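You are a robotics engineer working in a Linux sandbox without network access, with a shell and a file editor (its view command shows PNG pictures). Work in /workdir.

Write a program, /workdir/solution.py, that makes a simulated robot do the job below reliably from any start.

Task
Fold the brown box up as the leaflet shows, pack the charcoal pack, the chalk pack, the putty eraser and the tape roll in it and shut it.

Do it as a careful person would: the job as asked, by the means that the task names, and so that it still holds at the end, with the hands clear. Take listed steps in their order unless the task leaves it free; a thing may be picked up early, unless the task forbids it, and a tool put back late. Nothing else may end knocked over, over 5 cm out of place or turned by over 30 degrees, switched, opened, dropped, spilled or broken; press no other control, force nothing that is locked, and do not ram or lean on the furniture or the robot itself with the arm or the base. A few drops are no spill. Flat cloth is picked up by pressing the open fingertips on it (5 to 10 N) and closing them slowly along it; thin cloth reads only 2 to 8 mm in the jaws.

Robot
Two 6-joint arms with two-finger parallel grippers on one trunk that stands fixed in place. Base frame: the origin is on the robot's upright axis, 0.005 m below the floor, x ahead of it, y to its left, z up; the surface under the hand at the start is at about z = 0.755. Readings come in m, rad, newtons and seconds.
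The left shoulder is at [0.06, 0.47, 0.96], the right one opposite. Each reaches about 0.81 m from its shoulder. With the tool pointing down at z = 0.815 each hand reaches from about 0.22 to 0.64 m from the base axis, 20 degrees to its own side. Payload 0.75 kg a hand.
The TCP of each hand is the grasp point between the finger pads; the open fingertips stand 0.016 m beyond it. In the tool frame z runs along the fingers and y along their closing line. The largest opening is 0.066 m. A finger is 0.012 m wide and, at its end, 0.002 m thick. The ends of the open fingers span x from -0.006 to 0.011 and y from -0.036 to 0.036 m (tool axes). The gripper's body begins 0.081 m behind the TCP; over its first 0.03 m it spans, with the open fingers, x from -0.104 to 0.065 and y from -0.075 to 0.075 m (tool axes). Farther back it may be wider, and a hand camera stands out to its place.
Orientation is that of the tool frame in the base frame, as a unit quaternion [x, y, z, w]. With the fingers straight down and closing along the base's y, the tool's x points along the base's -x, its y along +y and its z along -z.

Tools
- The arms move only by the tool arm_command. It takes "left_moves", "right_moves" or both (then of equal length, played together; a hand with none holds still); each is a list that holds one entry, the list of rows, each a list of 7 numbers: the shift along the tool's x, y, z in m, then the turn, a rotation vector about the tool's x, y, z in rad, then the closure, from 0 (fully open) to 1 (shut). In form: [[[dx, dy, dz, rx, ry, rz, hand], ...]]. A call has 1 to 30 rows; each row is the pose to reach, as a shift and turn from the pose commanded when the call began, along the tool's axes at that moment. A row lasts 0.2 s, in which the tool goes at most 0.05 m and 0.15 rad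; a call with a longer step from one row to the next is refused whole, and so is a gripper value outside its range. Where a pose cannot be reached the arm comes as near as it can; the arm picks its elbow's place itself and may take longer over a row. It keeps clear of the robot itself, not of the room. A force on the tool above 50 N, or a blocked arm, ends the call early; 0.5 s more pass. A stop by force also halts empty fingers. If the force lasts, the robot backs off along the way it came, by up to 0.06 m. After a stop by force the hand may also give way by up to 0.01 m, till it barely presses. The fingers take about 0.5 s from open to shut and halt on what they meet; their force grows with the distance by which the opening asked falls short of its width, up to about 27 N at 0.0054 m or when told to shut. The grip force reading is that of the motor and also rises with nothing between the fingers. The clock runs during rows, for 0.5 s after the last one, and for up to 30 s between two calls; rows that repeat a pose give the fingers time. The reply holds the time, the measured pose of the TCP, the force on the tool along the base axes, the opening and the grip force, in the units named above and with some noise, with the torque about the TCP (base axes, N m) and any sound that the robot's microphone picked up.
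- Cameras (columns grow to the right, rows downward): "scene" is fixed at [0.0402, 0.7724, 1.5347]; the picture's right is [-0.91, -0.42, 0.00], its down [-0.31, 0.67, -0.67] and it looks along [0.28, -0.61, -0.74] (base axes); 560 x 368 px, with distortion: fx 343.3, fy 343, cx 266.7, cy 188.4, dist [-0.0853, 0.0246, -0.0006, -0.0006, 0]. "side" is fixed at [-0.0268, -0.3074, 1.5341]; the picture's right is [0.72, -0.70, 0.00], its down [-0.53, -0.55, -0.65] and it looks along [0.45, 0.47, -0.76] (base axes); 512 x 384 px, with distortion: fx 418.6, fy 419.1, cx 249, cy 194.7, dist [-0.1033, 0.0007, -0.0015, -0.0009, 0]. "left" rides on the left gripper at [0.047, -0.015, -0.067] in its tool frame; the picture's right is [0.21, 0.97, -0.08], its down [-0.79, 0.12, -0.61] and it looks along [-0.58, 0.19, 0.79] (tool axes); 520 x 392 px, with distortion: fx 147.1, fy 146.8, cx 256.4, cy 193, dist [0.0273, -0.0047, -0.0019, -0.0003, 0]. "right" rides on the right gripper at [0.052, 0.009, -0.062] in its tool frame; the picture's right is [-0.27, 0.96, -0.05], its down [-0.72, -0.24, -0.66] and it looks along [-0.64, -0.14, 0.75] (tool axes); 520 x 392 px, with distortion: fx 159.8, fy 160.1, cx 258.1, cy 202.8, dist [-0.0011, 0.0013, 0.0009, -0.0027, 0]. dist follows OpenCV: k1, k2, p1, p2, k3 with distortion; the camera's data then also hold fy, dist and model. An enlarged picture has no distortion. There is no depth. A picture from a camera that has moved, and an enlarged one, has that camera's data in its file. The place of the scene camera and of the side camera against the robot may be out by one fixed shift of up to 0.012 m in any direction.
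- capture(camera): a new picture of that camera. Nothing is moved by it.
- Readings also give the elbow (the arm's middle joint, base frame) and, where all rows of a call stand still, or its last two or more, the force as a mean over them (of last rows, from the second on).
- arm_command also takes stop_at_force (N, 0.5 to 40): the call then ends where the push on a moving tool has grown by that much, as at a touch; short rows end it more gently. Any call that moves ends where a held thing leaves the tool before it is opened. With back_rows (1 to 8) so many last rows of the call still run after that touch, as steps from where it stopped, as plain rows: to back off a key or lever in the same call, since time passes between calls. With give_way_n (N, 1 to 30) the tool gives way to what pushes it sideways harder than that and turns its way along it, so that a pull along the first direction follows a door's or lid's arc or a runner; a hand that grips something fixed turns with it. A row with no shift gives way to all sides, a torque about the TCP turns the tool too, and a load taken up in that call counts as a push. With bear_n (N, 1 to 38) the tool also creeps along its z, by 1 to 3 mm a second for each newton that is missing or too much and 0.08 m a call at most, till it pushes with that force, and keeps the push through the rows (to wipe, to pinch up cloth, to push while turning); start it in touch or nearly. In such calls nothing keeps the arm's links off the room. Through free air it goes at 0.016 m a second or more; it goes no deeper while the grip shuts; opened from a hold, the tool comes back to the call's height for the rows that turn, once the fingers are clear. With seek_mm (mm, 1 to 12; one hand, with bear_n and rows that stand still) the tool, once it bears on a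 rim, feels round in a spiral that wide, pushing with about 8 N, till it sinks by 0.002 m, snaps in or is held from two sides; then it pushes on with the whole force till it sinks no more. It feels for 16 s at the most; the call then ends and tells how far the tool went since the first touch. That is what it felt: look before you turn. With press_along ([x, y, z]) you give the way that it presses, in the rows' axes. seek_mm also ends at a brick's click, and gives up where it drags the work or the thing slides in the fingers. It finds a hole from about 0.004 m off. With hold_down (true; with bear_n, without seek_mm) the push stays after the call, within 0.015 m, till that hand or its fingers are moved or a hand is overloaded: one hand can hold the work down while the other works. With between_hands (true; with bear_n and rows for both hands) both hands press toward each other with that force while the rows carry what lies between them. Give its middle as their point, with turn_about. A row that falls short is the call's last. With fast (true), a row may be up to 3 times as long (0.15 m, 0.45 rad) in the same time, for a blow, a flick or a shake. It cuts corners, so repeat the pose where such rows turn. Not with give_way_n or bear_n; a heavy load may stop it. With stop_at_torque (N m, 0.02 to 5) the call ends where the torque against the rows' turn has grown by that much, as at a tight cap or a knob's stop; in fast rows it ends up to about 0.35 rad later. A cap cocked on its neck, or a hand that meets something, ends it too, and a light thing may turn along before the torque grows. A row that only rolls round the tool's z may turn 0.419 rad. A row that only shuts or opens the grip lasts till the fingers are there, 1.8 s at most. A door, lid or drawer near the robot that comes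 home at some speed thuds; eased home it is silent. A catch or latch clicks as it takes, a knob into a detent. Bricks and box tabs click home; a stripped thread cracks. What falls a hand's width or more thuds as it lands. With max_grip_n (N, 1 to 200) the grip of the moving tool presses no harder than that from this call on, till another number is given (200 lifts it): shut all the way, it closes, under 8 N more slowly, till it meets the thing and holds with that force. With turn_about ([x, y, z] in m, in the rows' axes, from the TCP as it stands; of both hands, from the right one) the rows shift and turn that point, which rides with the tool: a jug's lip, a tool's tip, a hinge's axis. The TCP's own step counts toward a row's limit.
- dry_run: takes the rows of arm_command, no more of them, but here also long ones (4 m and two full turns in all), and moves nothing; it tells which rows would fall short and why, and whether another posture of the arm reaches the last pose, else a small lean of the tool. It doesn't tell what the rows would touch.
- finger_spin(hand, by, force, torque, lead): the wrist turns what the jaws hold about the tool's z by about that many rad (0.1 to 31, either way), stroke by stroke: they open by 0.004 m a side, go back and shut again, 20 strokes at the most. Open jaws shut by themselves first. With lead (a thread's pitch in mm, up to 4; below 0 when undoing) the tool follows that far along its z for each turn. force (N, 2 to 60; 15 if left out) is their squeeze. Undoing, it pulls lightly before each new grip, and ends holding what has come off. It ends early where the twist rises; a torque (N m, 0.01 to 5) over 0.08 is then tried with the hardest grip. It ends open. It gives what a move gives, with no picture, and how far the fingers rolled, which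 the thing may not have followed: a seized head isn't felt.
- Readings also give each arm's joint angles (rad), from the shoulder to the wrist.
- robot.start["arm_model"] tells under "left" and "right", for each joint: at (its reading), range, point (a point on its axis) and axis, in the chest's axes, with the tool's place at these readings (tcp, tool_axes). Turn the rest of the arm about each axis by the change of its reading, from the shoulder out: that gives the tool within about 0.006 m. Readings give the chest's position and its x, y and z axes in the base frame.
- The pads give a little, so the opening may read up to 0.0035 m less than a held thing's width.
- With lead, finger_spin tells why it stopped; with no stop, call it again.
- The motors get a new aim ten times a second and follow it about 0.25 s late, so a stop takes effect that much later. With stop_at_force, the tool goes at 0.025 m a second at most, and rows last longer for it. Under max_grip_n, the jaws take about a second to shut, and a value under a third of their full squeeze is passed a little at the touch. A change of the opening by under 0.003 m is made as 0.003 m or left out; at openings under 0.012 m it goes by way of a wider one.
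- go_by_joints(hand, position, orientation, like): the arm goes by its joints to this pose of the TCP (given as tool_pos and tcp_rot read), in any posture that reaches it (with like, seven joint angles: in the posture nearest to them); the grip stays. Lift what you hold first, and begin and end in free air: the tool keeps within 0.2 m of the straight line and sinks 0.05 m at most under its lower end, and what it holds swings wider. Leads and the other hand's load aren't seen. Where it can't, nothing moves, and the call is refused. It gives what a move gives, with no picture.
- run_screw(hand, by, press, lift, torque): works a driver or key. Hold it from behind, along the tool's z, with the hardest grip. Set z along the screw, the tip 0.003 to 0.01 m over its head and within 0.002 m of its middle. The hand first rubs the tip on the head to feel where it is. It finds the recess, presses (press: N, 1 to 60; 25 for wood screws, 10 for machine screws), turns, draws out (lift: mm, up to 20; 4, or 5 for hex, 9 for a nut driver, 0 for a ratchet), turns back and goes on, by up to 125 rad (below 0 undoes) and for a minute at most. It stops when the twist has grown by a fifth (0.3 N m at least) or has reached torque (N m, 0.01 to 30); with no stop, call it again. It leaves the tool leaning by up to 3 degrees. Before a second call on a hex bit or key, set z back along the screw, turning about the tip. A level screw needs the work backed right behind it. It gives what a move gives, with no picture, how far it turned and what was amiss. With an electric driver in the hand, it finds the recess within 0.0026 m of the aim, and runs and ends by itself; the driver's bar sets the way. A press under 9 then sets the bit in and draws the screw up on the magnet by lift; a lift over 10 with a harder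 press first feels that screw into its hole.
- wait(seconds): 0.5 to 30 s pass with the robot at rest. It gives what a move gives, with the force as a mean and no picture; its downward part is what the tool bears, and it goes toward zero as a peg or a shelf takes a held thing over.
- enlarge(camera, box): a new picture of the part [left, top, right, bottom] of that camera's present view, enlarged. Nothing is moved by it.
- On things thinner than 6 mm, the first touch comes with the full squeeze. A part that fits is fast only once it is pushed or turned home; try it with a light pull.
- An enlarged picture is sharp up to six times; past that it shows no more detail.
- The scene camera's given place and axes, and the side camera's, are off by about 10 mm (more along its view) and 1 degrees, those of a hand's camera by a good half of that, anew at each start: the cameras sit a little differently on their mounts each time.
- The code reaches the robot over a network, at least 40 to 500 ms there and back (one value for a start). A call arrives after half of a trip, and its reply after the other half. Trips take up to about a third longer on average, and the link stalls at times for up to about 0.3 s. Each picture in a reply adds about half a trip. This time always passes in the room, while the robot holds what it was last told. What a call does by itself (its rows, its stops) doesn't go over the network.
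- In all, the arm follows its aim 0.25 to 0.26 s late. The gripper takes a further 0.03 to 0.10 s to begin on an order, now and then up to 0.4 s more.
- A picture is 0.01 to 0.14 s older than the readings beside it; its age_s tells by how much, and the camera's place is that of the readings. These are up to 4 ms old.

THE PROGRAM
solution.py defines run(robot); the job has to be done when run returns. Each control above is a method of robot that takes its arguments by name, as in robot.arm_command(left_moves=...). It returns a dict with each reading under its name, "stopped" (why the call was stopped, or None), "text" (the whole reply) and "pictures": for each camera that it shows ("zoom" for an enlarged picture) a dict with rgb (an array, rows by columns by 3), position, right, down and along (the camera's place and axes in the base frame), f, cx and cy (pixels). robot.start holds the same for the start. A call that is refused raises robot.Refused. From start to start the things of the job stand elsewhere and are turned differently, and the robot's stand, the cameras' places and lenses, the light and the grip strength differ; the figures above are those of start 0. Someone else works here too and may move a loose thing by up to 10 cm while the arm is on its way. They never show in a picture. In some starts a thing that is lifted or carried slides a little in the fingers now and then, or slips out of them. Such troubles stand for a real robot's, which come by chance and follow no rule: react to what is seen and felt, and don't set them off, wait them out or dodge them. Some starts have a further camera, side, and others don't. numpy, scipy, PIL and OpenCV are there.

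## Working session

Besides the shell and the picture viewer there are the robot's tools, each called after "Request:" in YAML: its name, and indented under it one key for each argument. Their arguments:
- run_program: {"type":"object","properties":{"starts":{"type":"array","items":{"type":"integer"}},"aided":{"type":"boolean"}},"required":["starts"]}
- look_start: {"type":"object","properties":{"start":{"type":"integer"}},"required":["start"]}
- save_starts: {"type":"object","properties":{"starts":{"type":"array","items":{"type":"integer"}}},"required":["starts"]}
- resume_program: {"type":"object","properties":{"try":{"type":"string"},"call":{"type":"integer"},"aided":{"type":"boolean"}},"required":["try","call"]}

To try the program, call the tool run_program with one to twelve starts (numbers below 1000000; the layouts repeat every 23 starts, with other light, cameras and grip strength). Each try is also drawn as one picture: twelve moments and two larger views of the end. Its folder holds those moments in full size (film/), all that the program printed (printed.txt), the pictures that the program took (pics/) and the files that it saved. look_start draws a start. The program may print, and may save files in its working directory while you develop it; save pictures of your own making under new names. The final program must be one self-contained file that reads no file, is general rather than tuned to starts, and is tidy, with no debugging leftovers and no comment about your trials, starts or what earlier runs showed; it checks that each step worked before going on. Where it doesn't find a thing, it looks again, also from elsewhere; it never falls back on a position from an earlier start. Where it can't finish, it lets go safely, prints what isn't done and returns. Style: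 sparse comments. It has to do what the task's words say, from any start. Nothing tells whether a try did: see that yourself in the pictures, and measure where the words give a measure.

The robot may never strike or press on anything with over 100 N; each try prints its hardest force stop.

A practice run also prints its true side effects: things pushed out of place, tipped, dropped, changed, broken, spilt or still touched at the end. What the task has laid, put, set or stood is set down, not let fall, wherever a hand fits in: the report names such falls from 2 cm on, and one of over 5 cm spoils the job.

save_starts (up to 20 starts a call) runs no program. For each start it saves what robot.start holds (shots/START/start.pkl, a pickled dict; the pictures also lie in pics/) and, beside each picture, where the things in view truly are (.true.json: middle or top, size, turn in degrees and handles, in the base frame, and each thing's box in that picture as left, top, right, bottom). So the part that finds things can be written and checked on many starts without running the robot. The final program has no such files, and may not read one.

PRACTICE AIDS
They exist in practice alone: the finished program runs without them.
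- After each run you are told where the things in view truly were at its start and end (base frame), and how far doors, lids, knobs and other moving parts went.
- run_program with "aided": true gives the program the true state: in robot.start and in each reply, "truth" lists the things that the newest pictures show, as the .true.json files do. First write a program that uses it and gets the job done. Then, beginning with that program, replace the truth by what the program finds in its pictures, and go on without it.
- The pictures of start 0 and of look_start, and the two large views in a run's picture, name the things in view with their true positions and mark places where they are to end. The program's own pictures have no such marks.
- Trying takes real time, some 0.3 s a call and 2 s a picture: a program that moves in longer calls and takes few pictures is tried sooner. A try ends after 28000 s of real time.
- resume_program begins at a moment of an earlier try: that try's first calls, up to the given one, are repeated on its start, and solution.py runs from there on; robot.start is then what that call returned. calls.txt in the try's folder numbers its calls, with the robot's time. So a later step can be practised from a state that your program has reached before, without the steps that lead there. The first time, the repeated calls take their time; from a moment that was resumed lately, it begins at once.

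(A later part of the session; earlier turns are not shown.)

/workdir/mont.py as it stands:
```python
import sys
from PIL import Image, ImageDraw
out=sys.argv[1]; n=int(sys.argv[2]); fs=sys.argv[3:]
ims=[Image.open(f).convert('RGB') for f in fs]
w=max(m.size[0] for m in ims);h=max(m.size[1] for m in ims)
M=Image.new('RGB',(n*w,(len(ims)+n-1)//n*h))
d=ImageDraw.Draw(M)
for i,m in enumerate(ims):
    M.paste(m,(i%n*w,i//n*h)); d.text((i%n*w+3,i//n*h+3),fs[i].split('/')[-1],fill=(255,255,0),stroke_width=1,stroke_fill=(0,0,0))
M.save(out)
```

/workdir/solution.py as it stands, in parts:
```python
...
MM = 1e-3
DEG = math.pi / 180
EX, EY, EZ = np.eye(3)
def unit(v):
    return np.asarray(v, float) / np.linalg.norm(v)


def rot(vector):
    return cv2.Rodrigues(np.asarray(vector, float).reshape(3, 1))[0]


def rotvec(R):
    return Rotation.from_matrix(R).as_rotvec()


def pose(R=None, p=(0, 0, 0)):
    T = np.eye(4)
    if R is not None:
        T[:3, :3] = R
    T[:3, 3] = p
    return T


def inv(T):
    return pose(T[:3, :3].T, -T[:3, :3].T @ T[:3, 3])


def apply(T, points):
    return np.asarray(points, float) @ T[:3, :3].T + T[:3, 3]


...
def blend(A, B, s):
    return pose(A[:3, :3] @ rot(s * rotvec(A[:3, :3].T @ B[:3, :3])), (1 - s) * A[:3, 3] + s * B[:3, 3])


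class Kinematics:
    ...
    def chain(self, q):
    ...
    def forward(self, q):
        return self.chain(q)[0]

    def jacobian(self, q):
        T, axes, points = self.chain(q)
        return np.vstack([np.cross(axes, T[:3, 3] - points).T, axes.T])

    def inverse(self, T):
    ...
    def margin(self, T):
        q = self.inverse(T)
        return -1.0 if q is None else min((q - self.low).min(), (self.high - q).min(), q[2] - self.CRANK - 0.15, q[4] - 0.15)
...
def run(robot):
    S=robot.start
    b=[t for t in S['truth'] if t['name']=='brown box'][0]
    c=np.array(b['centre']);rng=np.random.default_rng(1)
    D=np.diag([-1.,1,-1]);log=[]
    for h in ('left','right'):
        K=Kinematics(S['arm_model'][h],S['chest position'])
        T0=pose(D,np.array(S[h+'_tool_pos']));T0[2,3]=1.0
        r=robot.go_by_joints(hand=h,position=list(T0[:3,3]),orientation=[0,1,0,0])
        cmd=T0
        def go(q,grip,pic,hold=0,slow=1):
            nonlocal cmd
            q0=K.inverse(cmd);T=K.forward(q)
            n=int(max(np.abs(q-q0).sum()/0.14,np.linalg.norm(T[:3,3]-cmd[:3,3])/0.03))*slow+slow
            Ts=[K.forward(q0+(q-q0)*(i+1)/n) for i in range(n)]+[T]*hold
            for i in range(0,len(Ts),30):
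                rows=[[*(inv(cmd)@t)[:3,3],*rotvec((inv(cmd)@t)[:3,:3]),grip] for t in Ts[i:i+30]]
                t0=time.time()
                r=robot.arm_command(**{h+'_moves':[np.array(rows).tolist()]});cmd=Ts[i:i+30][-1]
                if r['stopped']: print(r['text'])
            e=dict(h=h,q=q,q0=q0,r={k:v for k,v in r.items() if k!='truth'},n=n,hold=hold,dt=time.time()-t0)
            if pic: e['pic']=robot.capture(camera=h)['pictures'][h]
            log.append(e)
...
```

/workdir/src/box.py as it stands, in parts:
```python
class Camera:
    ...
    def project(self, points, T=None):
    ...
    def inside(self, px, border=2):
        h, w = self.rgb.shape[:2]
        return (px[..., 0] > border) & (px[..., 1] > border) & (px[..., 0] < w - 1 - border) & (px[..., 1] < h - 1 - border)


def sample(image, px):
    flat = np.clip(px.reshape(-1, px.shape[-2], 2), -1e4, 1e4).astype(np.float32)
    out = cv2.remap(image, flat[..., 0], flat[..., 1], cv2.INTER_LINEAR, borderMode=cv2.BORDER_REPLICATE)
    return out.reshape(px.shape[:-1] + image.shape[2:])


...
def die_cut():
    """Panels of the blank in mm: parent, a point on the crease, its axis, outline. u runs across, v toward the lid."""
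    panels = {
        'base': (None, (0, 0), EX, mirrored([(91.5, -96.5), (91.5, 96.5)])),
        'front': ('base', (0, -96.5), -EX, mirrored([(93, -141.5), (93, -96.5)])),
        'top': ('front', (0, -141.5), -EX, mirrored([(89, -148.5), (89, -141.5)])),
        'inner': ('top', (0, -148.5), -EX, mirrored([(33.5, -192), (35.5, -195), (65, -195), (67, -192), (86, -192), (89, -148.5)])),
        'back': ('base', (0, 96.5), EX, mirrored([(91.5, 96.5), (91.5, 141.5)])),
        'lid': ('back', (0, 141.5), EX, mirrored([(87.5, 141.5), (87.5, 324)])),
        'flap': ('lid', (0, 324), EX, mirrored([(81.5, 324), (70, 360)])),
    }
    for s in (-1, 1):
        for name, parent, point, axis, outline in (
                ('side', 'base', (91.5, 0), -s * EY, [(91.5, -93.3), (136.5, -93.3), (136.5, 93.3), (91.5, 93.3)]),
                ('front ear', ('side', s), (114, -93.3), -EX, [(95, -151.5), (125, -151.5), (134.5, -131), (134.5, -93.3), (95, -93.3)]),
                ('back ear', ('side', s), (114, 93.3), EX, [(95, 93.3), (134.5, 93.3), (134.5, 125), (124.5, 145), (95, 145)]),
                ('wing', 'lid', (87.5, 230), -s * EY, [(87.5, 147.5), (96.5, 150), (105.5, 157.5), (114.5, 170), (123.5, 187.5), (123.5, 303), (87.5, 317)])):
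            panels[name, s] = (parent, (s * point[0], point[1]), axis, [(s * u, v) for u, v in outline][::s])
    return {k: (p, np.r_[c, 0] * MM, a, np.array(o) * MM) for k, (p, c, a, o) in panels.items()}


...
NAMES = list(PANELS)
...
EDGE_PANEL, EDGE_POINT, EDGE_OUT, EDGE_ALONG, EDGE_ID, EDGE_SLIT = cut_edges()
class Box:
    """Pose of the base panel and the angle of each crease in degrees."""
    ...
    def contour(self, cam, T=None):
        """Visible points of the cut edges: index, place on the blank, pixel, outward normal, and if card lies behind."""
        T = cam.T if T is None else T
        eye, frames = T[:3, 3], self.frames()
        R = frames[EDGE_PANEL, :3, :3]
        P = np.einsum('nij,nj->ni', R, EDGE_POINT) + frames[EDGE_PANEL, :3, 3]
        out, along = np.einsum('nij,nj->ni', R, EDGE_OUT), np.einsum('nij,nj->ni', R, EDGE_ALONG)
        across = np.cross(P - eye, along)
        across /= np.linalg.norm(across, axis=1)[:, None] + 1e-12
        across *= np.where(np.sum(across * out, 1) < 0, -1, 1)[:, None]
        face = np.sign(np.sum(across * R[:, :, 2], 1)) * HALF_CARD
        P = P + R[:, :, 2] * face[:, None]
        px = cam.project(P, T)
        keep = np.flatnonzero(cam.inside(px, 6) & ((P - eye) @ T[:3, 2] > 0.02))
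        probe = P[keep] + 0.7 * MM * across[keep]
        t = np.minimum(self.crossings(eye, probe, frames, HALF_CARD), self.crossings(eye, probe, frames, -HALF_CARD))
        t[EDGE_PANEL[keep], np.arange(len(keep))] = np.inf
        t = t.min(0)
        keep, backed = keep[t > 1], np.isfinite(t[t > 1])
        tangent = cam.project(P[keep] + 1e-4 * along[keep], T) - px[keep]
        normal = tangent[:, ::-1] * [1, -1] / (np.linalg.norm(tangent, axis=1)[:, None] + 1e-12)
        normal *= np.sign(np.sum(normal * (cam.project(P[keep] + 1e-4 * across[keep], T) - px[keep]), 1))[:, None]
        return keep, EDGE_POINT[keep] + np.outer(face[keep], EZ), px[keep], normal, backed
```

```bash
cd /workdir
cat > src/arm.py <<'E'


class Trouble(Exception):
    pass


class OutOfReach(Trouble):
    pass


def small(x):
    return pose(rot(x[3:6]), x[:3])


FULL_GAP = 65.9 * MM
TIP = np.array([2.5, 0, 16]) * MM


class Arm:
    """Plans in true poses. Sag and friction of the soft joints are fed forward."""
    SAG = np.array([0, 3.15, 1.8, 17, 12, 0]) * 1e-3
    DRY = np.array([2.9, 9.5, 8, 3.4, 4.6, 4.2]) * 1e-3
    LOADED = np.array([0, 1.4, 0, 0, 0, 0]) * 1e-3

    def __init__(self, name, start):
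        self.name = name
        self.kin = Kinematics(start['arm_model'][name], start['chest position'])
        self.offsets, self.mount = np.zeros(6), np.zeros(6)
        self.way, self.trim = np.zeros(6), np.zeros(6)
        self.shoulder_bias = np.zeros(2)
        self.command = self.aim = None
        self.take(start)
        self.gap = self.opening

    def take(self, reply):
        n = self.name
        self.read = pose(Rotation.from_quat(reply[n + '_tcp_rot']).as_matrix(), reply[n + '_tool_pos'])
        self.q = np.delete(reply[n + '_joint angles'], 2)
        self.opening = reply[n + '_opening']
        self.force = np.array(reply[n + '_ft_force'])

    def correction(self, q):
        return self.kin.forward(q + self.offsets) @ inv(self.kin.forward(q))

    @property
    def tool(self):
        return self.correction(self.q) @ self.read

    @property
    def goal(self):
        return self.kin.forward(self.aim)

    def gravity(self, q):
        T, axes, points = self.kin.chain(q)
        torque = np.zeros(6)
        for mass, p, n in ((0.79, 0.3 * points[1] + 0.7 * points[2], 2), (0.73, 0.38 * points[2] + 0.62 * points[3], 3),
                           (0.75, points[3] + 0.075 * T[:3, 2], 6)):
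            torque[:n] += np.sum(np.cross(p - points[:n], -9.81 * mass * EZ) * axes[:n], 1)
        return torque

    def solve(self, T):
        if self.kin.margin(T) <= 0:
            raise OutOfReach(f'the {self.name} hand cannot reach {np.round(T[:3, 3], 3)}')
        return self.kin.inverse(T)

    def step_to(self, q):
        self.way = np.clip(self.way + (q - self.aim) / 0.0006, -1, 1)
        self.aim = q
        g = self.gravity(q)
        lag = self.SAG * g - self.way * (self.DRY + self.LOADED * np.abs(g))
        lag[1] += self.shoulder_bias @ [1, self.way[1]]
        T = self.kin.forward(q - self.offsets - lag)
        return pose(rot(self.trim[3:]) @ T[:3, :3], T[:3, 3] + self.trim[:3])

    def error(self):
        goal, tool = self.goal, self.tool
        return np.r_[goal[:3, 3] - tool[:3, 3], rotvec(goal[:3, :3] @ tool[:3, :3].T)]


class Rig:
    def __init__(self, robot):
        self.robot = robot
        self.left, self.right = Arm('left', robot.start), Arm('right', robot.start)
        self.arms = {'left': self.left, 'right': self.right}
        self.heard = ''

    def take(self, reply):
        for arm in self.arms.values():
            arm.take(reply)
        self.heard += reply['text']

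    def anchor(self, arm, T):
        reply = self.robot.go_by_joints(hand=arm.name, position=T[:3, 3].tolist(),
                                        orientation=Rotation.from_matrix(T[:3, :3]).as_quat().tolist())
        self.take(reply)
        arm.command, arm.aim = T, arm.q + arm.offsets
        arm.way, arm.trim = np.zeros(6), np.zeros(6)

    def play(self, tracks):
        """tracks: per arm, equally many (joint angles, finger gap)."""
        rows = {arm: [] for arm in tracks}
        last = {arm: arm.command for arm in tracks}
        for steps in zip(*tracks.values()):
            aims = {arm: (arm.step_to(q), gap) for arm, (q, gap) in zip(tracks, steps)}
            moves = [inv(last[arm]) @ T for arm, (T, _) in aims.items()]
            n = 1 + int(max(max(np.linalg.norm(D[:3, 3]) / 0.048, np.linalg.norm(rotvec(D[:3, :3])) / 0.145) for D in moves))
            for arm, (T, gap) in aims.items():
                rows[arm] += [(blend(last[arm], T, (i + 1) / n), gap) for i in range(n)]
                last[arm] = T
        total = len(next(iter(rows.values())))
        for part in np.array_split(np.arange(total), -(-total // 30)):
            moves = {}
            for arm in tracks:
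                steps = [(inv(arm.command) @ rows[arm][i][0], rows[arm][i][1]) for i in part]
                moves[arm.name + '_moves'] = [[[*D[:3, 3].tolist(), *rotvec(D[:3, :3]).tolist(), float(np.clip(1 - gap / FULL_GAP, 0, 1))]
                                               for D, gap in steps]]
                arm.command, arm.gap = rows[arm][part[-1]]
            reply = self.robot.arm_command(**moves)
            self.take(reply)
            if reply['stopped']:
                raise Trouble(reply['stopped'])

    def line(self, arm, poses, gap=None, step=10 * MM, rest=0):
        track, A, now = [], arm.goal, arm.gap
        gaps = gap if np.ndim(gap) else [arm.gap if gap is None else gap] * len(poses)
        for B, g in zip(poses, gaps):
            D = inv(A) @ B
            n = 1 + int(max(np.linalg.norm(D[:3, 3]) / step, np.linalg.norm(rotvec(D[:3, :3])) / min(0.12, 15 * step)))
            track += [(arm.solve(blend(A, B, (i + 1) / n)), now + (g - now) * (i + 1) / n) for i in range(n)]
            A, now = B, g
        return track + track[-1:] * rest

    def move(self, arm, poses, gap=None, step=10 * MM, rest=0):
        self.play({arm: self.line(arm, poses, gap, step, rest)})

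    def swing(self, arm, T, gap=None):
        q0, q1 = arm.aim, arm.solve(T)
        n = 1 + int(max(np.linalg.norm(q1 - q0) / 0.13, np.linalg.norm(T[:3, 3] - arm.goal[:3, 3]) / 0.035))
        arm.trim[:] = 0
        self.play({arm: [(q0 + (q1 - q0) * (i + 1) / n, arm.gap if gap is None else gap) for i in range(n)]})
        if abs(q1[1] - q0[1]) > 0.05:
            miss = -arm.error()[2] / arm.kin.jacobian(arm.q)[2, 1]
            arm.shoulder_bias += 0.2 * np.clip(miss, -0.008, 0.008) * np.array([1, arm.way[1]])

    def nudge(self, arm, twist):
        J = arm.kin.jacobian(arm.aim)
        dq = J.T @ np.linalg.solve(J @ J.T + 1e-5 * np.eye(6), twist)
        arm.way = np.clip(arm.way + dq / 0.0006, -1, 1)
        arm.trim += twist
        self.play({arm: [(arm.aim, arm.gap)] * 2})

    def settle(self, arm, tolerance=0.8 * MM, axes=(1, 1, 1), tries=3):
        for _ in range(tries):
            e = arm.error()[:3] * axes
            if np.abs(e).max() < tolerance:
                break
            self.nudge(arm, np.r_[np.clip(e, -0.01, 0.01), 0, 0, 0])


def hand_pose(tip, closing, lean=(0, 0, 0), finger=0, gap=0.0):
    """Tool pose with a fingertip (0: their middle) at tip. The jaws close along closing; the wrist leans toward lean by its length."""
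    y = unit([closing[0], closing[1], 0])
    R = rot(np.cross(EZ, lean)) @ np.c_[np.cross(y, -EZ), y, -EZ]
    return pose(R, tip - R @ (TIP + EY * finger * gap / 2))
E
cat > src/see.py <<'E'


class View(Camera):
    def __init__(self, picture, arm=None, shift=None):
        super().__init__(picture)
        self.given, self.arm, self.shift = self.T, arm, shift
        self.q = arm.q.copy() if arm else None
        self.slack = np.zeros(6)
        self.place()

    def place(self):
        if self.arm:
            self.T = self.arm.correction(self.q) @ self.given @ small(self.arm.mount) @ small(self.slack)
        else:
            self.T = self.given @ small(self.shift) @ small(self.slack)
        return self.T

    def edge_profiles(self, px, normal, backed, reach):
        spots = px[:, None] + np.arange(-reach - 5, reach + 6)[None, :, None] * normal[:, None]
        log = sample(self.log, spots)
        blue, warmth = np.exp(log[..., 2]), log[..., 0] - log[..., 2]
        rise = (blue[:, 6:-4] - blue[:, 4:-6]) / np.maximum(blue[:, 7:-3], blue[:, 3:-7])
        cools = np.maximum(warmth[:, :-10], warmth[:, 3:-7]) - warmth[:, 7:-3] > 0.1
        usable = (log[:, :-10, 0] > math.log(90)) & self.inside(spots[:, 5:-5], 4)
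        return rise, usable & cools & (rise > 0.06) & ~backed[:, None]

    def match(self, box, reach):
        index, local, px, normal, backed = box.contour(self)
        if len(index) == 0:
            return index, local, px, normal
        g, ok = self.edge_profiles(px, normal, backed, reach)
        ok[:, [0, -1]] = False
        ok[:, 1:-1] &= (g[:, 1:-1] >= g[:, :-2]) & (g[:, 1:-1] > g[:, 2:])
        score = ok * np.minimum(g, 0.15) * np.exp(-0.5 * (np.arange(-reach, reach + 1) / reach) ** 2)
        i = np.flatnonzero(ok.any(1))
        j = score[i].argmax(1)
        a, b, c = g[i, j - 1], g[i, j], g[i, j + 1]
        shift = j - reach + 0.5 * (a - c) / np.minimum(a - 2 * b + c, -1e-6)
        return index[i], local[i], px[i] + shift[:, None] * normal[i], normal[i]


def twist_of(A, B):
    D = A @ inv(B)
    return np.r_[D[:3, 3], rotvec(D[:3, :3])]


def edge_rows(view, box, matches):
    """Pixel misfits of matched edge points, and how they change with a twist of those points."""
    index, local, target, normal = matches
    frames = box.frames()[EDGE_PANEL[index]]
    P = np.einsum('nij,nj->ni', frames[:, :3, :3], local) + frames[:, :3, 3]
    px = view.project(P)
    g = np.stack([np.sum((view.project(P + 1e-6 * e) - px) * normal, 1) for e in np.eye(3)], 1) / 1e-6
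    return np.sum((px - target) * normal, 1), np.c_[g, np.cross(P, g)]


def shifted(T, x):
    return pose(rot(x[3:]) @ T[:3, :3], T[:3, 3] + x[:3])


def calibrate(views, box, reaches=(20, 14, 9, 6, 4, 3)):
    """Fits joint offsets, camera mounts and the blank's pose to all pictures of the flat blank."""
    start, move = box.T, np.zeros(6)
    blocks = {id(move): (move, np.array([.03, .03, .01, 1e-6, 1e-6, .1]))}
    owned = []
    for v in views:
        own = [(v.slack, np.repeat([0.6 * MM, 0.004] if v.arm else [1e-5, 1e-4], 3))]
        if v.arm:
            own += [(v.arm.offsets, np.array([.01, .01, .012, .03, .03, .04])), (v.arm.mount, np.repeat([4 * MM, 0.007], 3))]
        else:
            own += [(v.shift, np.array([.008, .008, .012, .012, .012, .012]))]
        blocks.update({id(x): (x, s) for x, s in own})
        owned.append([x for x, _ in own])
    slot = {key: np.arange(6 * i, 6 * i + 6) for i, key in enumerate(blocks)}
    sigma = np.concatenate([s for _, s in blocks.values()])
    for reach in reaches:
        matches = [v.match(box, reach) for v in views]
        for _ in range(3):
            H = np.diag(sigma ** -2.0)
            b = np.concatenate([x for x, _ in blocks.values()]) / sigma ** 2
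            for v, own, m in zip(views, owned, matches):
                if len(m[0]) < 15:
                    continue
                base = v.place()
                twists = [twist_of(shifted(start, move + 1e-6 * e), box.T) for e in np.eye(6)]
                for x in own:
                    for k in range(6):
                        x[k] += 1e-6
                        twists.append(-twist_of(v.place(), base))
                        x[k] -= 1e-6
                v.place()
                r, G = edge_rows(v, box, m)
                J = G @ np.array(twists).T / 1e-6
                w = 1 / (1 + (4 * r / reach) ** 2) / max(4, reach ** 2 / 2)
                cols = np.concatenate([slot[id(x)] for x in [move] + own])
                H[np.ix_(cols, cols)] += J.T @ (J * w[:, None])
                b[cols] += J.T @ (w * r)
            step = np.linalg.solve(H, b)
            for key, (x, _) in blocks.items():
                x -= step[slot[key]]
            box.T = shifted(start, move)
            for v in views:
                v.place()
E
cat > src/dev.py <<'E'

import pickle, base64, zlib, io, os, re
from PIL import Image
np.set_printoptions(suppress=True, linewidth=200, precision=1)
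SHORT = {'left side': ('side', -1), 'right side': ('side', 1), 'left front ear': ('front ear', -1), 'right front ear': ('front ear', 1),
         'front wall': 'front', 'wall top': 'top', 'inner wall': 'inner', 'left back ear': ('back ear', -1), 'right back ear': ('back ear', 1),
         'back wall': 'back', 'lid': 'lid', 'left lid wing': ('wing', -1), 'right lid wing': ('wing', 1), 'lid flap': 'flap'}
def abbr(k):
    return k if isinstance(k, str) else ''.join(w[0] for w in k[0].split()) + '-+'[k[1] > 0]
def fmt(angles):
    return ' '.join(f'{abbr(k)}={v:.0f}' for k, v in angles.items() if abs(v) > 1.5)
class Spy:
    def __init__(s, robot):
        s.r = robot; s.start = robot.start; s.Refused = robot.Refused; s.n = 0; s.th = {}; s.ang = {}; s.fresh = {}; s.k = 0; s.take(robot.start)
    def take(s, r):
        s.fresh = {}
        for t in r.get('truth', []):
            s.th[t['name']] = t
            if 'moves' in t and t['name'][10:] in SHORT: s.ang[SHORT[t['name'][10:]]] = s.fresh[SHORT[t['name'][10:]]] = t['now']
    def box(s):
        b = s.th['brown box']; return Box(pose(rot(EZ * b['yaw'] * DEG), b['centre']), dict(s.ang))
    def state(s):
        b = s.th.get('brown box')
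        if not b: return ''
        return f"box {[round(x*1000) for x in b['centre']]} {b['yaw']:.0f} t{b['tilt']} " + fmt({k: s.fresh[k] for k in NAMES if k in s.fresh})
    def __getattr__(s, name):
        def f(**k):
            s.n += 1
            r = getattr(s.r, name)(**k); s.take(r)
            odd = [l for l in r['text'].split('\n') if not re.match(r'(left_|right_|chest|time_s|taken|left joints|right joints|[\d.]+ times|every row)', l)]
            if odd: print(f'  #{s.n} !', ' | '.join(odd)[:300])
            return r
        return f
def note(J, tag=''):
    r = J.rig
    o = ' '.join(f"{a.name[0]}: e{(J.box.T[:3,:3].T@a.error()[:3]*1000).round().astype(int).tolist()} fz{a.force[2]:.0f} o{a.opening*1000:.1f}" for a in r.arms.values() if a.aim is not None and a.tool[2,3]<J.box.T[2,3]+0.29)
    print(f'#{r.robot.n} {tag} {o} | {r.robot.state()}'.replace(', ', ','))
def snap(J, tag, P=None, half=0.16, cams=('scene', 'side')):
    spy = J.rig.robot
    for cam in cams:
        if cam in ('left', 'right'):
            p = spy.capture(camera=cam)['pictures'][cam]
        elif cam in J.fixed:
            c = J.fixed[cam]; Q = J.box.T[:3, 3] + 0.03 * EZ if P is None else P
            x, y = c.project(Q); h = half / np.linalg.norm(Q - c.T[:3, 3]) * c.focal[0]
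            H, W = c.rgb.shape[:2]
            p = spy.enlarge(camera=cam, box=[max(0, int(x - h)), max(0, int(y - h * .7)), min(W, int(x + h)), min(H, int(y + h * .7))])['pictures']['zoom']
        else: continue
        Image.fromarray(p['rgb']).save(f's{spy.n:03d}_{tag}_{cam}.png')
def checkpoint(J, tag):
    spy = J.rig.robot; J.rig.robot = None; J.rig.heard = ''
    import copy
    K = copy.deepcopy(J); J.rig.robot = spy
    for c in K.fixed.values():
        for a, v in list(vars(c).items()):
            if isinstance(v, np.ndarray) and v.size > 1e4: setattr(c, a, np.zeros(v.shape[:2] + (0,)))
    open(f'ck_{tag}.txt', 'w').write(base64.b64encode(zlib.compress(pickle.dumps(Packer.pack(K)))).decode() + f' {spy.n}')
    print(f'CHECKPOINT {tag} call {spy.n}')
class Packer:
    @staticmethod
    def pack(o):
        f = io.BytesIO()
        class P(pickle.Pickler):
            def persistent_id(s, x):
                return x.__name__ if isinstance(x, type) and globals().get(x.__name__) is x and x.__module__ == Packer.__module__ else None
        P(f).dump(o); return f.getvalue()
    @staticmethod
    def unpack(b):
        class U(pickle.Unpickler):
            def persistent_load(s, n): return globals()[n]
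        return U(io.BytesIO(b)).load()
def restore(spy):
    b, n = CHECK.split()
    J = Packer.unpack(pickle.loads(zlib.decompress(base64.b64decode(b)))); J.rig.robot = spy; spy.n = int(n)
    return J
def overlay(view, box, name):
    im = view.rgb.copy()
    _, _, px, _, bk = box.contour(view)
    for p, b in zip(px, bk): im[int(round(p[1])), int(round(p[0]))] = (255, 0, 255) if b else (0, 255, 0)
    Image.fromarray(im).save(name)
E
cat > build.py <<'E'
import sys,glob
# build.py exp.py [checkpoint file]
parts=['kin','box','arm','see','job']
import os
parts=[l.strip() for l in open('src/ORDER')] if os.path.exists('src/ORDER') else parts
s=''.join(open(f'src/{p}.py').read() for p in parts)
if len(sys.argv)>1:
    s+=open('src/dev.py').read()
    s+='\nCHECK=%r\n'%(open(glob.glob(sys.argv[2])[0]).read() if len(sys.argv)>2 else None)
    s+=open(sys.argv[1]).read()
open('solution.py','w').write(s)
compile(s,'solution.py','exec')
E
cat > src/job.py <<'E'


class Job:
    def __init__(self, robot):
        self.rig = Rig(robot)
        self.fixed = {n: View(p, shift=np.zeros(6)) for n, p in robot.start['pictures'].items() if n in ('scene', 'side')}
        self.box = None

    def snapshot(self, arm):
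        return View(self.rig.robot.capture(camera=arm.name)['pictures'][arm.name], arm)

    def at(self, u, v, w=0):
        return apply(self.box.T, np.array([u, v, w]) * MM)

    def way(self, u, v, w=0):
        return self.box.T[:3, :3] @ [u, v, w]

    def survey(self):
        rig = self.rig
        views = list(self.fixed.values())
        for arm, stations in ((rig.left, ((0, 100, 150, 0, 0, 0), (-20, 120, 110, -80, 0, 30), (0, 0, 110, -90, -30, 0), (-30, -40, 120, -30, 0, -30),
                                          (0, 40, 110, 30, 20, 10), (-20, 130, 110, 80, -30, -10), (0, -60, 120, 60, -10, 30))),
                              (rig.right, ((-40, -200, 140, 0, -20, -20), (0, -180, 110, 60, -35, 0), (-60, -150, 110, 120, 0, -35), (-20, -220, 140, 90, 0, 0)))):
            for u, v, w, turn, lu, lv in stations:
                T = hand_pose(self.at(u, v, w), rot(EZ * turn * DEG) @ self.way(0, 1), self.way(lu, lv) * DEG)
                while arm.kin.margin(T) < 0.15:
                    T[:2, 3] += 0.01 * unit((arm.kin.shoulder - T[:3, 3])[:2])
                rig.swing(arm, T, FULL_GAP)
                print(arm.error()*1000)
                views.append(self.snapshot(arm))
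            self.park(arm)
        calibrate(views, self.box)
        return views

    def park(self, arm):
        self.rig.swing(arm, hand_pose(arm.kin.shoulder + [0.27, 0.05 * arm.kin.sense, 0.1], EY))
E
cat > src/e2.py <<'E'
def run(robot):
    spy=Spy(robot);J=Job(spy);rig=J.rig;L,R=rig.left,rig.right
    J.box=spy.box()
    for a in (L,R): rig.anchor(a,pose(np.diag([-1.,1,-1]),a.read[:3,3]+0.01*EZ))
    J.park(R)
    views=J.survey()
    print(J.box.T[:3,3]*1000,rotvec(J.box.T[:3,:3])/DEG,[(a.offsets*1000,a.mount*1000,a.shoulder_bias*1000) for a in (L,R)])
    checkpoint(J,'cal')
    ln=unit((R.kin.shoulder-J.at(0,-60))*[1,1,0])*30*DEG
    cl=np.cross(EZ,-ln)
    rig.swing(R,hand_pose(J.at(20,-70,40),cl,ln),FULL_GAP);note(J)
    rig.move(R,[hand_pose(J.at(20,-70,1.5),cl,ln)]);note(J)
    rig.move(R,[hand_pose(J.at(20,-70,-5),cl,ln)]);note(J)
    rig.move(R,[hand_pose(J.at(20,-70,-15),cl,ln)]);note(J,'held')
    P=lambda u,w,t=30: hand_pose(J.at(-u,20,w),J.way(1,0),J.way(-t,0)*DEG,-1,FULL_GAP)
    rig.swing(L,P(146,50),FULL_GAP);note(J)
    rig.move(L,[P(146,8)]);note(J);rig.settle(L);note(J,'settled')
    checkpoint(J,'pre')
    for w in (2,0,-2,-4): rig.move(L,[P(146,w)]);note(J,f'w{w}')
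    snap(J,'a',J.at(-120,20),0.08,('scene','left'))
    for u in (138,134,130,127): rig.move(L,[P(u,-3)],step=3*MM);note(J,f'u{u}')
    snap(J,'b',J.at(-120,20),0.08,('scene','left'))
    for u,w in ((127,2),(126,6),(125,12),(118,18),(105,22),(93,22)): rig.move(L,[P(u,w)],step=3*MM);note(J,f'{u},{w}')
    snap(J,'c',J.at(-120,20),0.08,('scene','left'))
    for u,w in ((110,15),(130,15),(93,22),(78,22),(110,15),(130,15),(93,22),(66,16),(110,15),(130,15),(130,15),(130,15)): rig.move(L,[P(u,w)],step=5*MM);spy.capture(camera='left');note(J,f'{u},{w}')
    snap(J,'d',J.at(-120,20),0.16,('scene','left'))
E
python3 build.py src/e2.py
```

```text
(no output)
```

Request:
run_program:
  starts: [2]
  aided: true

```text
start 2: the program crashed; ended at 84 s after 42 calls; force stops 1, the hardest at 50 N; side effects: kit box is still touched; picture: runs/005_start2/film.png
truly, at the start (base frame, m): brown box middle [0.425, 0.055, 0.745], turned -12.0 degrees; charcoal pack middle [0.48, -0.273, 0.76], turned 85.0 degrees; brown box inside top [0.426, 0.057, 0.746], turned -12.0 degrees; chalk pack middle [0.393, -0.245, 0.76], turned -92.0 degrees; putty eraser middle [0.332, -0.24, 0.759], turned -142.0 degrees; tape roll middle [0.276, -0.197, 0.76], turned 174.0 degrees; brown box left side middle [0.314, 0.078, 0.745], turned to 0.0 degrees (shut 90.0, open 0.0); brown box left front ear middle [0.289, -0.041, 0.745], turned to -0.0 degrees (shut 90.0, open 0.0); brown box front wall middle [0.401, -0.062, 0.745], turned to -0.0 degrees (shut 90.0, open 0.0); brown box wall top middle [0.396, -0.087, 0.745], turned to 0.0 degrees (shut 90.0, open 0.0); brown box inner wall middle [0.391, -0.112, 0.745], turned to 0.0 degrees (shut 90.0, open 0.0);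 brown box left back ear middle [0.338, 0.194, 0.745], turned to 0.0 degrees (shut 90.0, open 0.0); brown box back wall middle [0.45, 0.172, 0.745], turned to -0.0 degrees (shut 90.0, open 0.0); brown box right side middle [0.537, 0.032, 0.745], turned to 0.0 degrees (shut 90.0, open 0.0); red drape middle [0.322, -0.421, 0.762], its own corners [[0.293, -0.4, 0.744], [0.235, -0.459, 0.76], [0.382, -0.494, 0.744], [0.361, -0.339, 0.744]], 28% lying open; brown box right front ear middle [0.512, -0.087, 0.745], turned to -0.0 degrees (shut 90.0, open 0.0)
truly, at the end (base frame, m): brown box middle [0.431, 0.062, 0.745], turned -12.0 degrees; charcoal pack middle [0.48, -0.273, 0.76], turned 85.0 degrees; brown box inside top [0.431, 0.064, 0.746], turned -12.0 degrees; chalk pack middle [0.393, -0.245, 0.76], turned -92.0 degrees; putty eraser middle [0.332, -0.24, 0.759], turned -142.0 degrees; tape roll middle [0.276, -0.197, 0.76], turned 174.0 degrees; brown box left side middle [0.319, 0.085, 0.745], turned to 0.0 degrees (shut 90.0, open 0.0); brown box front wall middle [0.407, -0.055, 0.745], turned to 0.0 degrees (shut 90.0, open 0.0); brown box wall top middle [0.401, -0.08, 0.745], turned to -0.0 degrees (shut 90.0, open 0.0); brown box inner wall middle [0.396, -0.105, 0.745], turned to -0.0 degrees (shut 90.0, open 0.0); brown box right front ear middle [0.518, -0.08, 0.745], turned to 0.0 degrees (shut 90.0, open 0.0); brown box left back ear middle [0.343, 0.201, 0.745], turned to 0.0 degrees (shut 90.0, open 0.0); brown box right side middle [0.543, 0.039, 0.745], turned to 0.0 degrees (shut 90.0, open 0.0); brown box left front ear middle [0.294, -0.034, 0.745], turned to 0.0 degrees (shut 90.0, open 0.0); brown box back wall middle [0.455, 0.179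, 0.745], turned to 0.0 degrees (shut 90.0, open 0.0); brown box right back ear middle [0.566, 0.155, 0.745], turned to 0.0 degrees (shut 90.0, open 0.0)
truly, parts that move: brown box left side turns from 90 (shut) to 0 (open) degrees: 0 at the start, 0 to 0 on the way, 0 at the end; brown box left front ear turns from 90 (shut) to 0 (open) degrees: -0 at the start, -0 to -0 on the way, 0 at the end; brown box front wall turns from 90 (shut) to 0 (open) degrees: -0 at the start, -0 to -0 on the way, 0 at the end; brown box wall top turns from 90 (shut) to 0 (open) degrees: 0 at the start, 0 to 0 on the way, -0 at the end; brown box inner wall turns from 90 (shut) to 0 (open) degrees: 0 at the start, 0 to 0 on the way, -0 at the end; brown box left back ear turns from 90 (shut) to 0 (open) degrees: 0 at the start, 0 to 0 on the way, 0 at the end; brown box back wall turns from 90 (shut) to 0 (open) degrees: -0 at the start, -0 to -0 on the way, 0 at the end; brown box right side turns from 90 (shut) to 0 (open) degrees: 0 at the start, 0 to 0 on the way, 0 at the end
 -0.1  2.  -1.1]
[-0.8 -0.4  0.7 -1.6 -3.3 -4.7]
[ 0.6 -0.6  1.4 -4.2  0.4 -1.5]
[-0.1 -0.7  2.7  7.2 -4.5  0. ]
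[-0.7 -0.1 -0.8 -0.5  0.   4.1]
[-0.   1.4  1.2  2.2  3.   4.2]
[-1.2 -0.6  1.3 -1.3  1.6 -1.2]
[424.1  54.6 744.5] [  0.   -0.  -11.7] [(array([ 4.4, -2. ,  2.4, -6.1,  1.6, 19.6]), array([-2. , -4.3,  3.4, -7.5,  7.8,  6.2]), array([ 1.8, -1.4])), (array([-13.7,  -3. ,  -1.2,  33.2,  15.1, -18.9]), array([ 0.9,  2.7, -2.5, -7.3,  2.4,  0.3]), array([1.8, 1.2]))]
CHECKPOINT cal call 27
#28  r: e[1,0,0] fz3 o65.9 | box [425,55,745] -12 t0 
#29  r: e[1,-3,-5] fz9 o65.9 | box [426,56,745] -12 t0 
#30  r: e[0,-6,-11] fz15 o65.9 | box [428,58,745] -12 t0 
#31 held r: e[-2,-8,-21] fz22 o65.9 | box [430,61,745] -12 t0 
#32  l: e[0,0,1] fz5 o65.9 r: e[-2,-9,-21] fz22 o65.9 | box [430,62,745] -12 t0 
#33  l: e[0,1,-1] fz5 o65.9 r: e[-2,-9,-21] fz23 o65.9 | box [430,62,745] -12 t0 
#34 settled l: e[0,-1,1] fz3 o65.9 r: e[-2,-9,-21] fz22 o65.9 | box [430,62,745] -12 t0 
CHECKPOINT pre call 34
#35 w2 l: e[0,-1,-1] fz5 o65.9 r: e[-2,-9,-21] fz22 o65.9 | box [430,62,745] -12 t0 
#36 w0 l: e[0,-2,0] fz7 o65.9 r: e[-2,-9,-21] fz22 o65.9 | box [430,62,745] -12 t0 
#37 w-2 l: e[0,-2,-2] fz13 o65.9 r: e[-2,-9,-21] fz22 o65.9 | box [430,62,745] -12 t0 
#38 w-4 l: e[0,-1,-4] fz25 o65.9 r: e[-2,-9,-21] fz22 o65.9 | box [431,62,745] -12 t0 
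#41 u138 l: e[8,-1,-3] fz26 o65.9 r: e[-2,-9,-21] fz21 o65.9 | box [431,62,745] -12 t0 
  #42 ! stops so far: 1, the hardest at 50 N | stopped in row 2 (left hand): the force on the tool passed its limit at 50 N (the readings are from after the stop); the commanded pose is now the measured one
Traceback (most recent call last):
  File "solution.py", line 665, in run
    for u in (138,134,130,127): rig.move(L,[P(u,-3)],step=3*MM);note(J,f'u{u}')
                                ~~~~~~~~^^^^^^^^^^^^^^^^^^^^^^^
  File "solution.py", line 393, in move
    self.play({arm: self.line(arm, poses, gap, step, rest)})
    ~~~~~~~~~^^^^^^^^^^^^^^^^^^^^^^^^^^^^^^^^^^^^^^^^^^^^^^^
  File "solution.py", line 380, in play
    raise Trouble(reply['stopped'])
<run_path>.Trouble: stopped in row 2 (left hand): the force on the tool passed its limit at 50 N (the readings are from after the stop); the commanded pose is now the measured one
```

```bash
cd /workdir; cat > last.sh <<'E'
d=$(ls -d /workdir/runs/*/ | sort | tail -1); echo $d; tail -n ${2:-200} $d/printed.txt | cut -c1-260; ls $d/s[0-9]*.png >/dev/null 2>&1 && python3 /workdir/mont.py /workdir/v/a.png ${1:-3} $d/s[0-9]*.png
E
chmod +x last.sh; ./last.sh
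```

```text
/workdir/runs/005_start2/
[-0.2  1.5  0.8 -2.4 -3.8 -3.1]
[-0.1  0.1  1.5  2.7 -1.3  1.9]
[-0.2  0.2  1.  -3.5 -2.6 -0.5]
[ 0.1  0.2 -1.6  1.6  0.5 -0.2]
[ 0.6 -0.2 -0.3 -0.1  2.  -1.1]
[-0.8 -0.4  0.7 -1.6 -3.3 -4.7]
[ 0.6 -0.6  1.4 -4.2  0.4 -1.5]
[-0.1 -0.7  2.7  7.2 -4.5  0. ]
[-0.7 -0.1 -0.8 -0.5  0.   4.1]
[-0.   1.4  1.2  2.2  3.   4.2]
[-1.2 -0.6  1.3 -1.3  1.6 -1.2]
[424.1  54.6 744.5] [  0.   -0.  -11.7] [(array([ 4.4, -2. ,  2.4, -6.1,  1.6, 19.6]), array([-2. , -4.3,  3.4, -7.5,  7.8,  6.2]), array([ 1.8, -1.4])), (array([-13.7,  -3. ,  -1.2,  33.2,  15.1, -18.9]), array([ 0.9,  2.7, -2.5, -7.3,  2.4,  0.3]), array([1.
CHECKPOINT cal call 27
#28  r: e[1,0,0] fz3 o65.9 | box [425,55,745] -12 t0 
#29  r: e[1,-3,-5] fz9 o65.9 | box [426,56,745] -12 t0 
#30  r: e[0,-6,-11] fz15 o65.9 | box [428,58,745] -12 t0 
#31 held r: e[-2,-8,-21] fz22 o65.9 | box [430,61,745] -12 t0 
#32  l: e[0,0,1] fz5 o65.9 r: e[-2,-9,-21] fz22 o65.9 | box [430,62,745] -12 t0 
#33  l: e[0,1,-1] fz5 o65.9 r: e[-2,-9,-21] fz23 o65.9 | box [430,62,745] -12 t0 
#34 settled l: e[0,-1,1] fz3 o65.9 r: e[-2,-9,-21] fz22 o65.9 | box [430,62,745] -12 t0 
CHECKPOINT pre call 34
#35 w2 l: e[0,-1,-1] fz5 o65.9 r: e[-2,-9,-21] fz22 o65.9 | box [430,62,745] -12 t0 
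#36 w0 l: e[0,-2,0] fz7 o65.9 r: e[-2,-9,-21] fz22 o65.9 | box [430,62,745] -12 t0 
#37 w-2 l: e[0,-2,-2] fz13 o65.9 r: e[-2,-9,-21] fz22 o65.9 | box [430,62,745] -12 t0 
#38 w-4 l: e[0,-1,-4] fz25 o65.9 r: e[-2,-9,-21] fz22 o65.9 | box [431,62,745] -12 t0 
#41 u138 l: e[8,-1,-3] fz26 o65.9 r: e[-2,-9,-21] fz21 o65.9 | box [431,62,745] -12 t0 
  #42 ! stops so far: 1, the hardest at 50 N | stopped in row 2 (left hand): the force on the tool passed its limit at 50 N (the readings are from after the stop); the commanded pose is now the measured one
Traceback (most recent call last):
  File "solution.py", line 665, in run
    for u in (138,134,130,127): rig.move(L,[P(u,-3)],step=3*MM);note(J,f'u{u}')
                                ~~~~~~~~^^^^^^^^^^^^^^^^^^^^^^^
  File "solution.py", line 393, in move
    self.play({arm: self.line(arm, poses, gap, step, rest)})
    ~~~~~~~~~^^^^^^^^^^^^^^^^^^^^^^^^^^^^^^^^^^^^^^^^^^^^^^^
  File "solution.py", line 380, in play
    raise Trouble(reply['stopped'])
<run_path>.Trouble: stopped in row 2 (left hand): the force on the tool passed its limit at 50 N (the readings are from after the stop); the commanded pose is now the measured one
```

View /workdir/v/a.png

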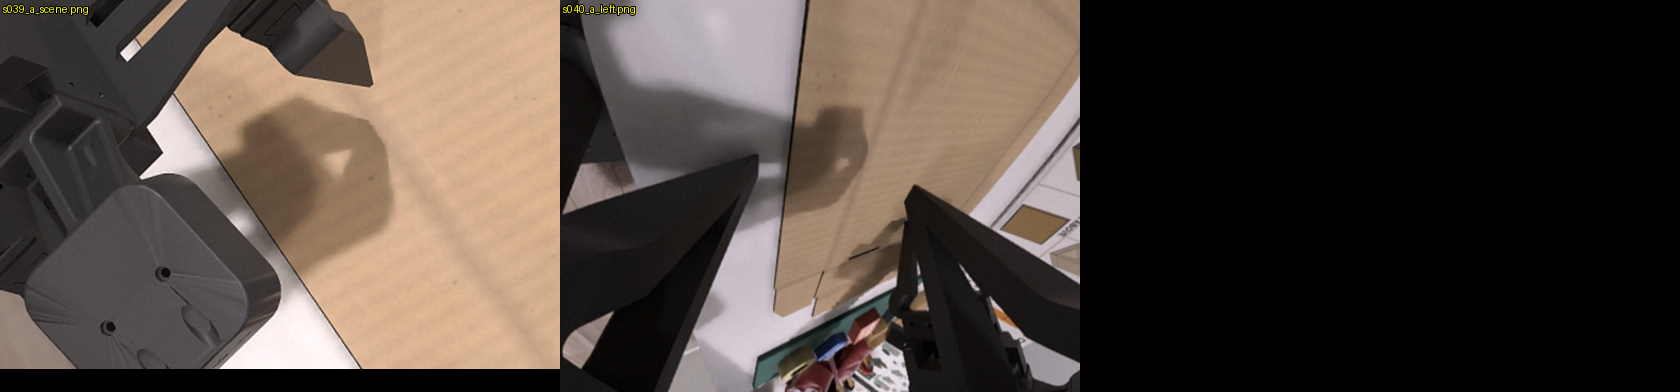

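```bash
cd /workdir; python3 - <<'E'
s=open('src/arm.py').read()
s=s.replace("""    LOADED = np.array([0, 1.4, 0, 0, 0, 0]) * 1e-3
""","""    LOADED = np.array([0, 1.4, 0, 0, 0, 0]) * 1e-3
    STIFFNESS = np.array([43, 265, 227, 78, 37, 10.4])
""")
s=s.replace("""        self.shoulder_bias = np.zeros(2)
""","""        self.shoulder_bias, self.preload = np.zeros(2), np.zeros(6)
""")
s=s.replace("q - self.offsets - lag)","q - self.offsets - lag + self.preload)")
s=s.replace("""

def hand_pose""","""
    def press(self, arm, force):
        \"\"\"Stays where the hand is and leans on what it touches with this force.\"\"\"
        arm.aim, arm.trim = arm.kin.inverse(arm.tool), np.zeros(6)
        torque = arm.kin.jacobian(arm.aim).T @ np.r_[force, np.cross(arm.goal[:3, :3] @ TIP, force)]
        arm.preload = torque / arm.STIFFNESS
        arm.way = np.clip(arm.preload / 0.002, -1, 1)
        self.play({arm: [(arm.aim, arm.gap)] * 2})


def hand_pose""")
s=s.replace("""        track, A, now = [], arm.goal, arm.gap
""","""        track, A, now = [], arm.goal, arm.gap
        arm.preload = np.zeros(6)
""")
open('src/arm.py','w').write(s)
E
cat > src/e2.py <<'E'
def run(robot):
    spy=Spy(robot);J=restore(spy);rig=J.rig;L,R=rig.left,rig.right
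    L.preload=np.zeros(6);R.preload=np.zeros(6)
    def tip(a,f=-1): return apply(inv(J.box.T)@a.tool,TIP+EY*f*a.opening/2)*1000
    ln=unit((R.kin.shoulder-J.at(0,-60))*[1,1,0])*30*DEG
    cl=np.cross(EZ,-ln)
    rig.swing(R,hand_pose(J.at(20,-70,40),cl,ln),FULL_GAP)
    for w in (8,6,4,2): rig.move(R,[hand_pose(J.at(20,-70,w),cl,ln)]);note(J,f'{w} {tip(R,0)}')
    for f in (5,10): rig.press(R,-f*EZ);note(J,f'held {tip(R,0)} {R.force}')
    P=lambda u,w,t=20,g=FULL_GAP: hand_pose(J.at(-u,20,w),J.way(1,0),J.way(-t,0)*DEG,-1,g)
    rig.swing(L,P(141,50),FULL_GAP)
    rig.move(L,[P(141,10)]);rig.settle(L,axes=(1,1,0));note(J,'settled')
    for w in (4,2,0,-1,-2): rig.move(L,[P(141,w)]);note(J,f'w{w} {tip(L)}')
    rig.press(L,np.zeros(3));note(J,f'{tip(L)}')
    checkpoint(J,'pre')
    snap(J,'a',J.at(-120,20),0.08,('side','left'))
    for g in (60,54,48): rig.move(L,[L.goal],g*MM,rest=2);note(J,f'g{g} {tip(L)} {L.force}')
    snap(J,'b',J.at(-120,20),0.08,('side','left'))
    for u,w in ((132,2),(132,6),(130,12),(120,18),(105,22),(93,22)): rig.move(L,[P(u,w,g=L.gap)],step=3*MM);note(J,f'{u},{w} {tip(L)}')
    snap(J,'c',J.at(-120,20),0.08,('side','left'))
    for u,w in ((110,15),(130,15),(93,22),(78,22),(110,15),(130,15),(93,22),(66,16),(110,15),(130,15),(130,15),(130,15)): rig.move(L,[P(u,w,g=L.gap)],step=5*MM);note(J,f'{u},{w} {tip(L)}')
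    snap(J,'d',J.at(-120,20),0.16,('side','left'))
E
python3 build.py src/e2.py runs/005*/ck_cal.txt
```

```text
(no output)
```

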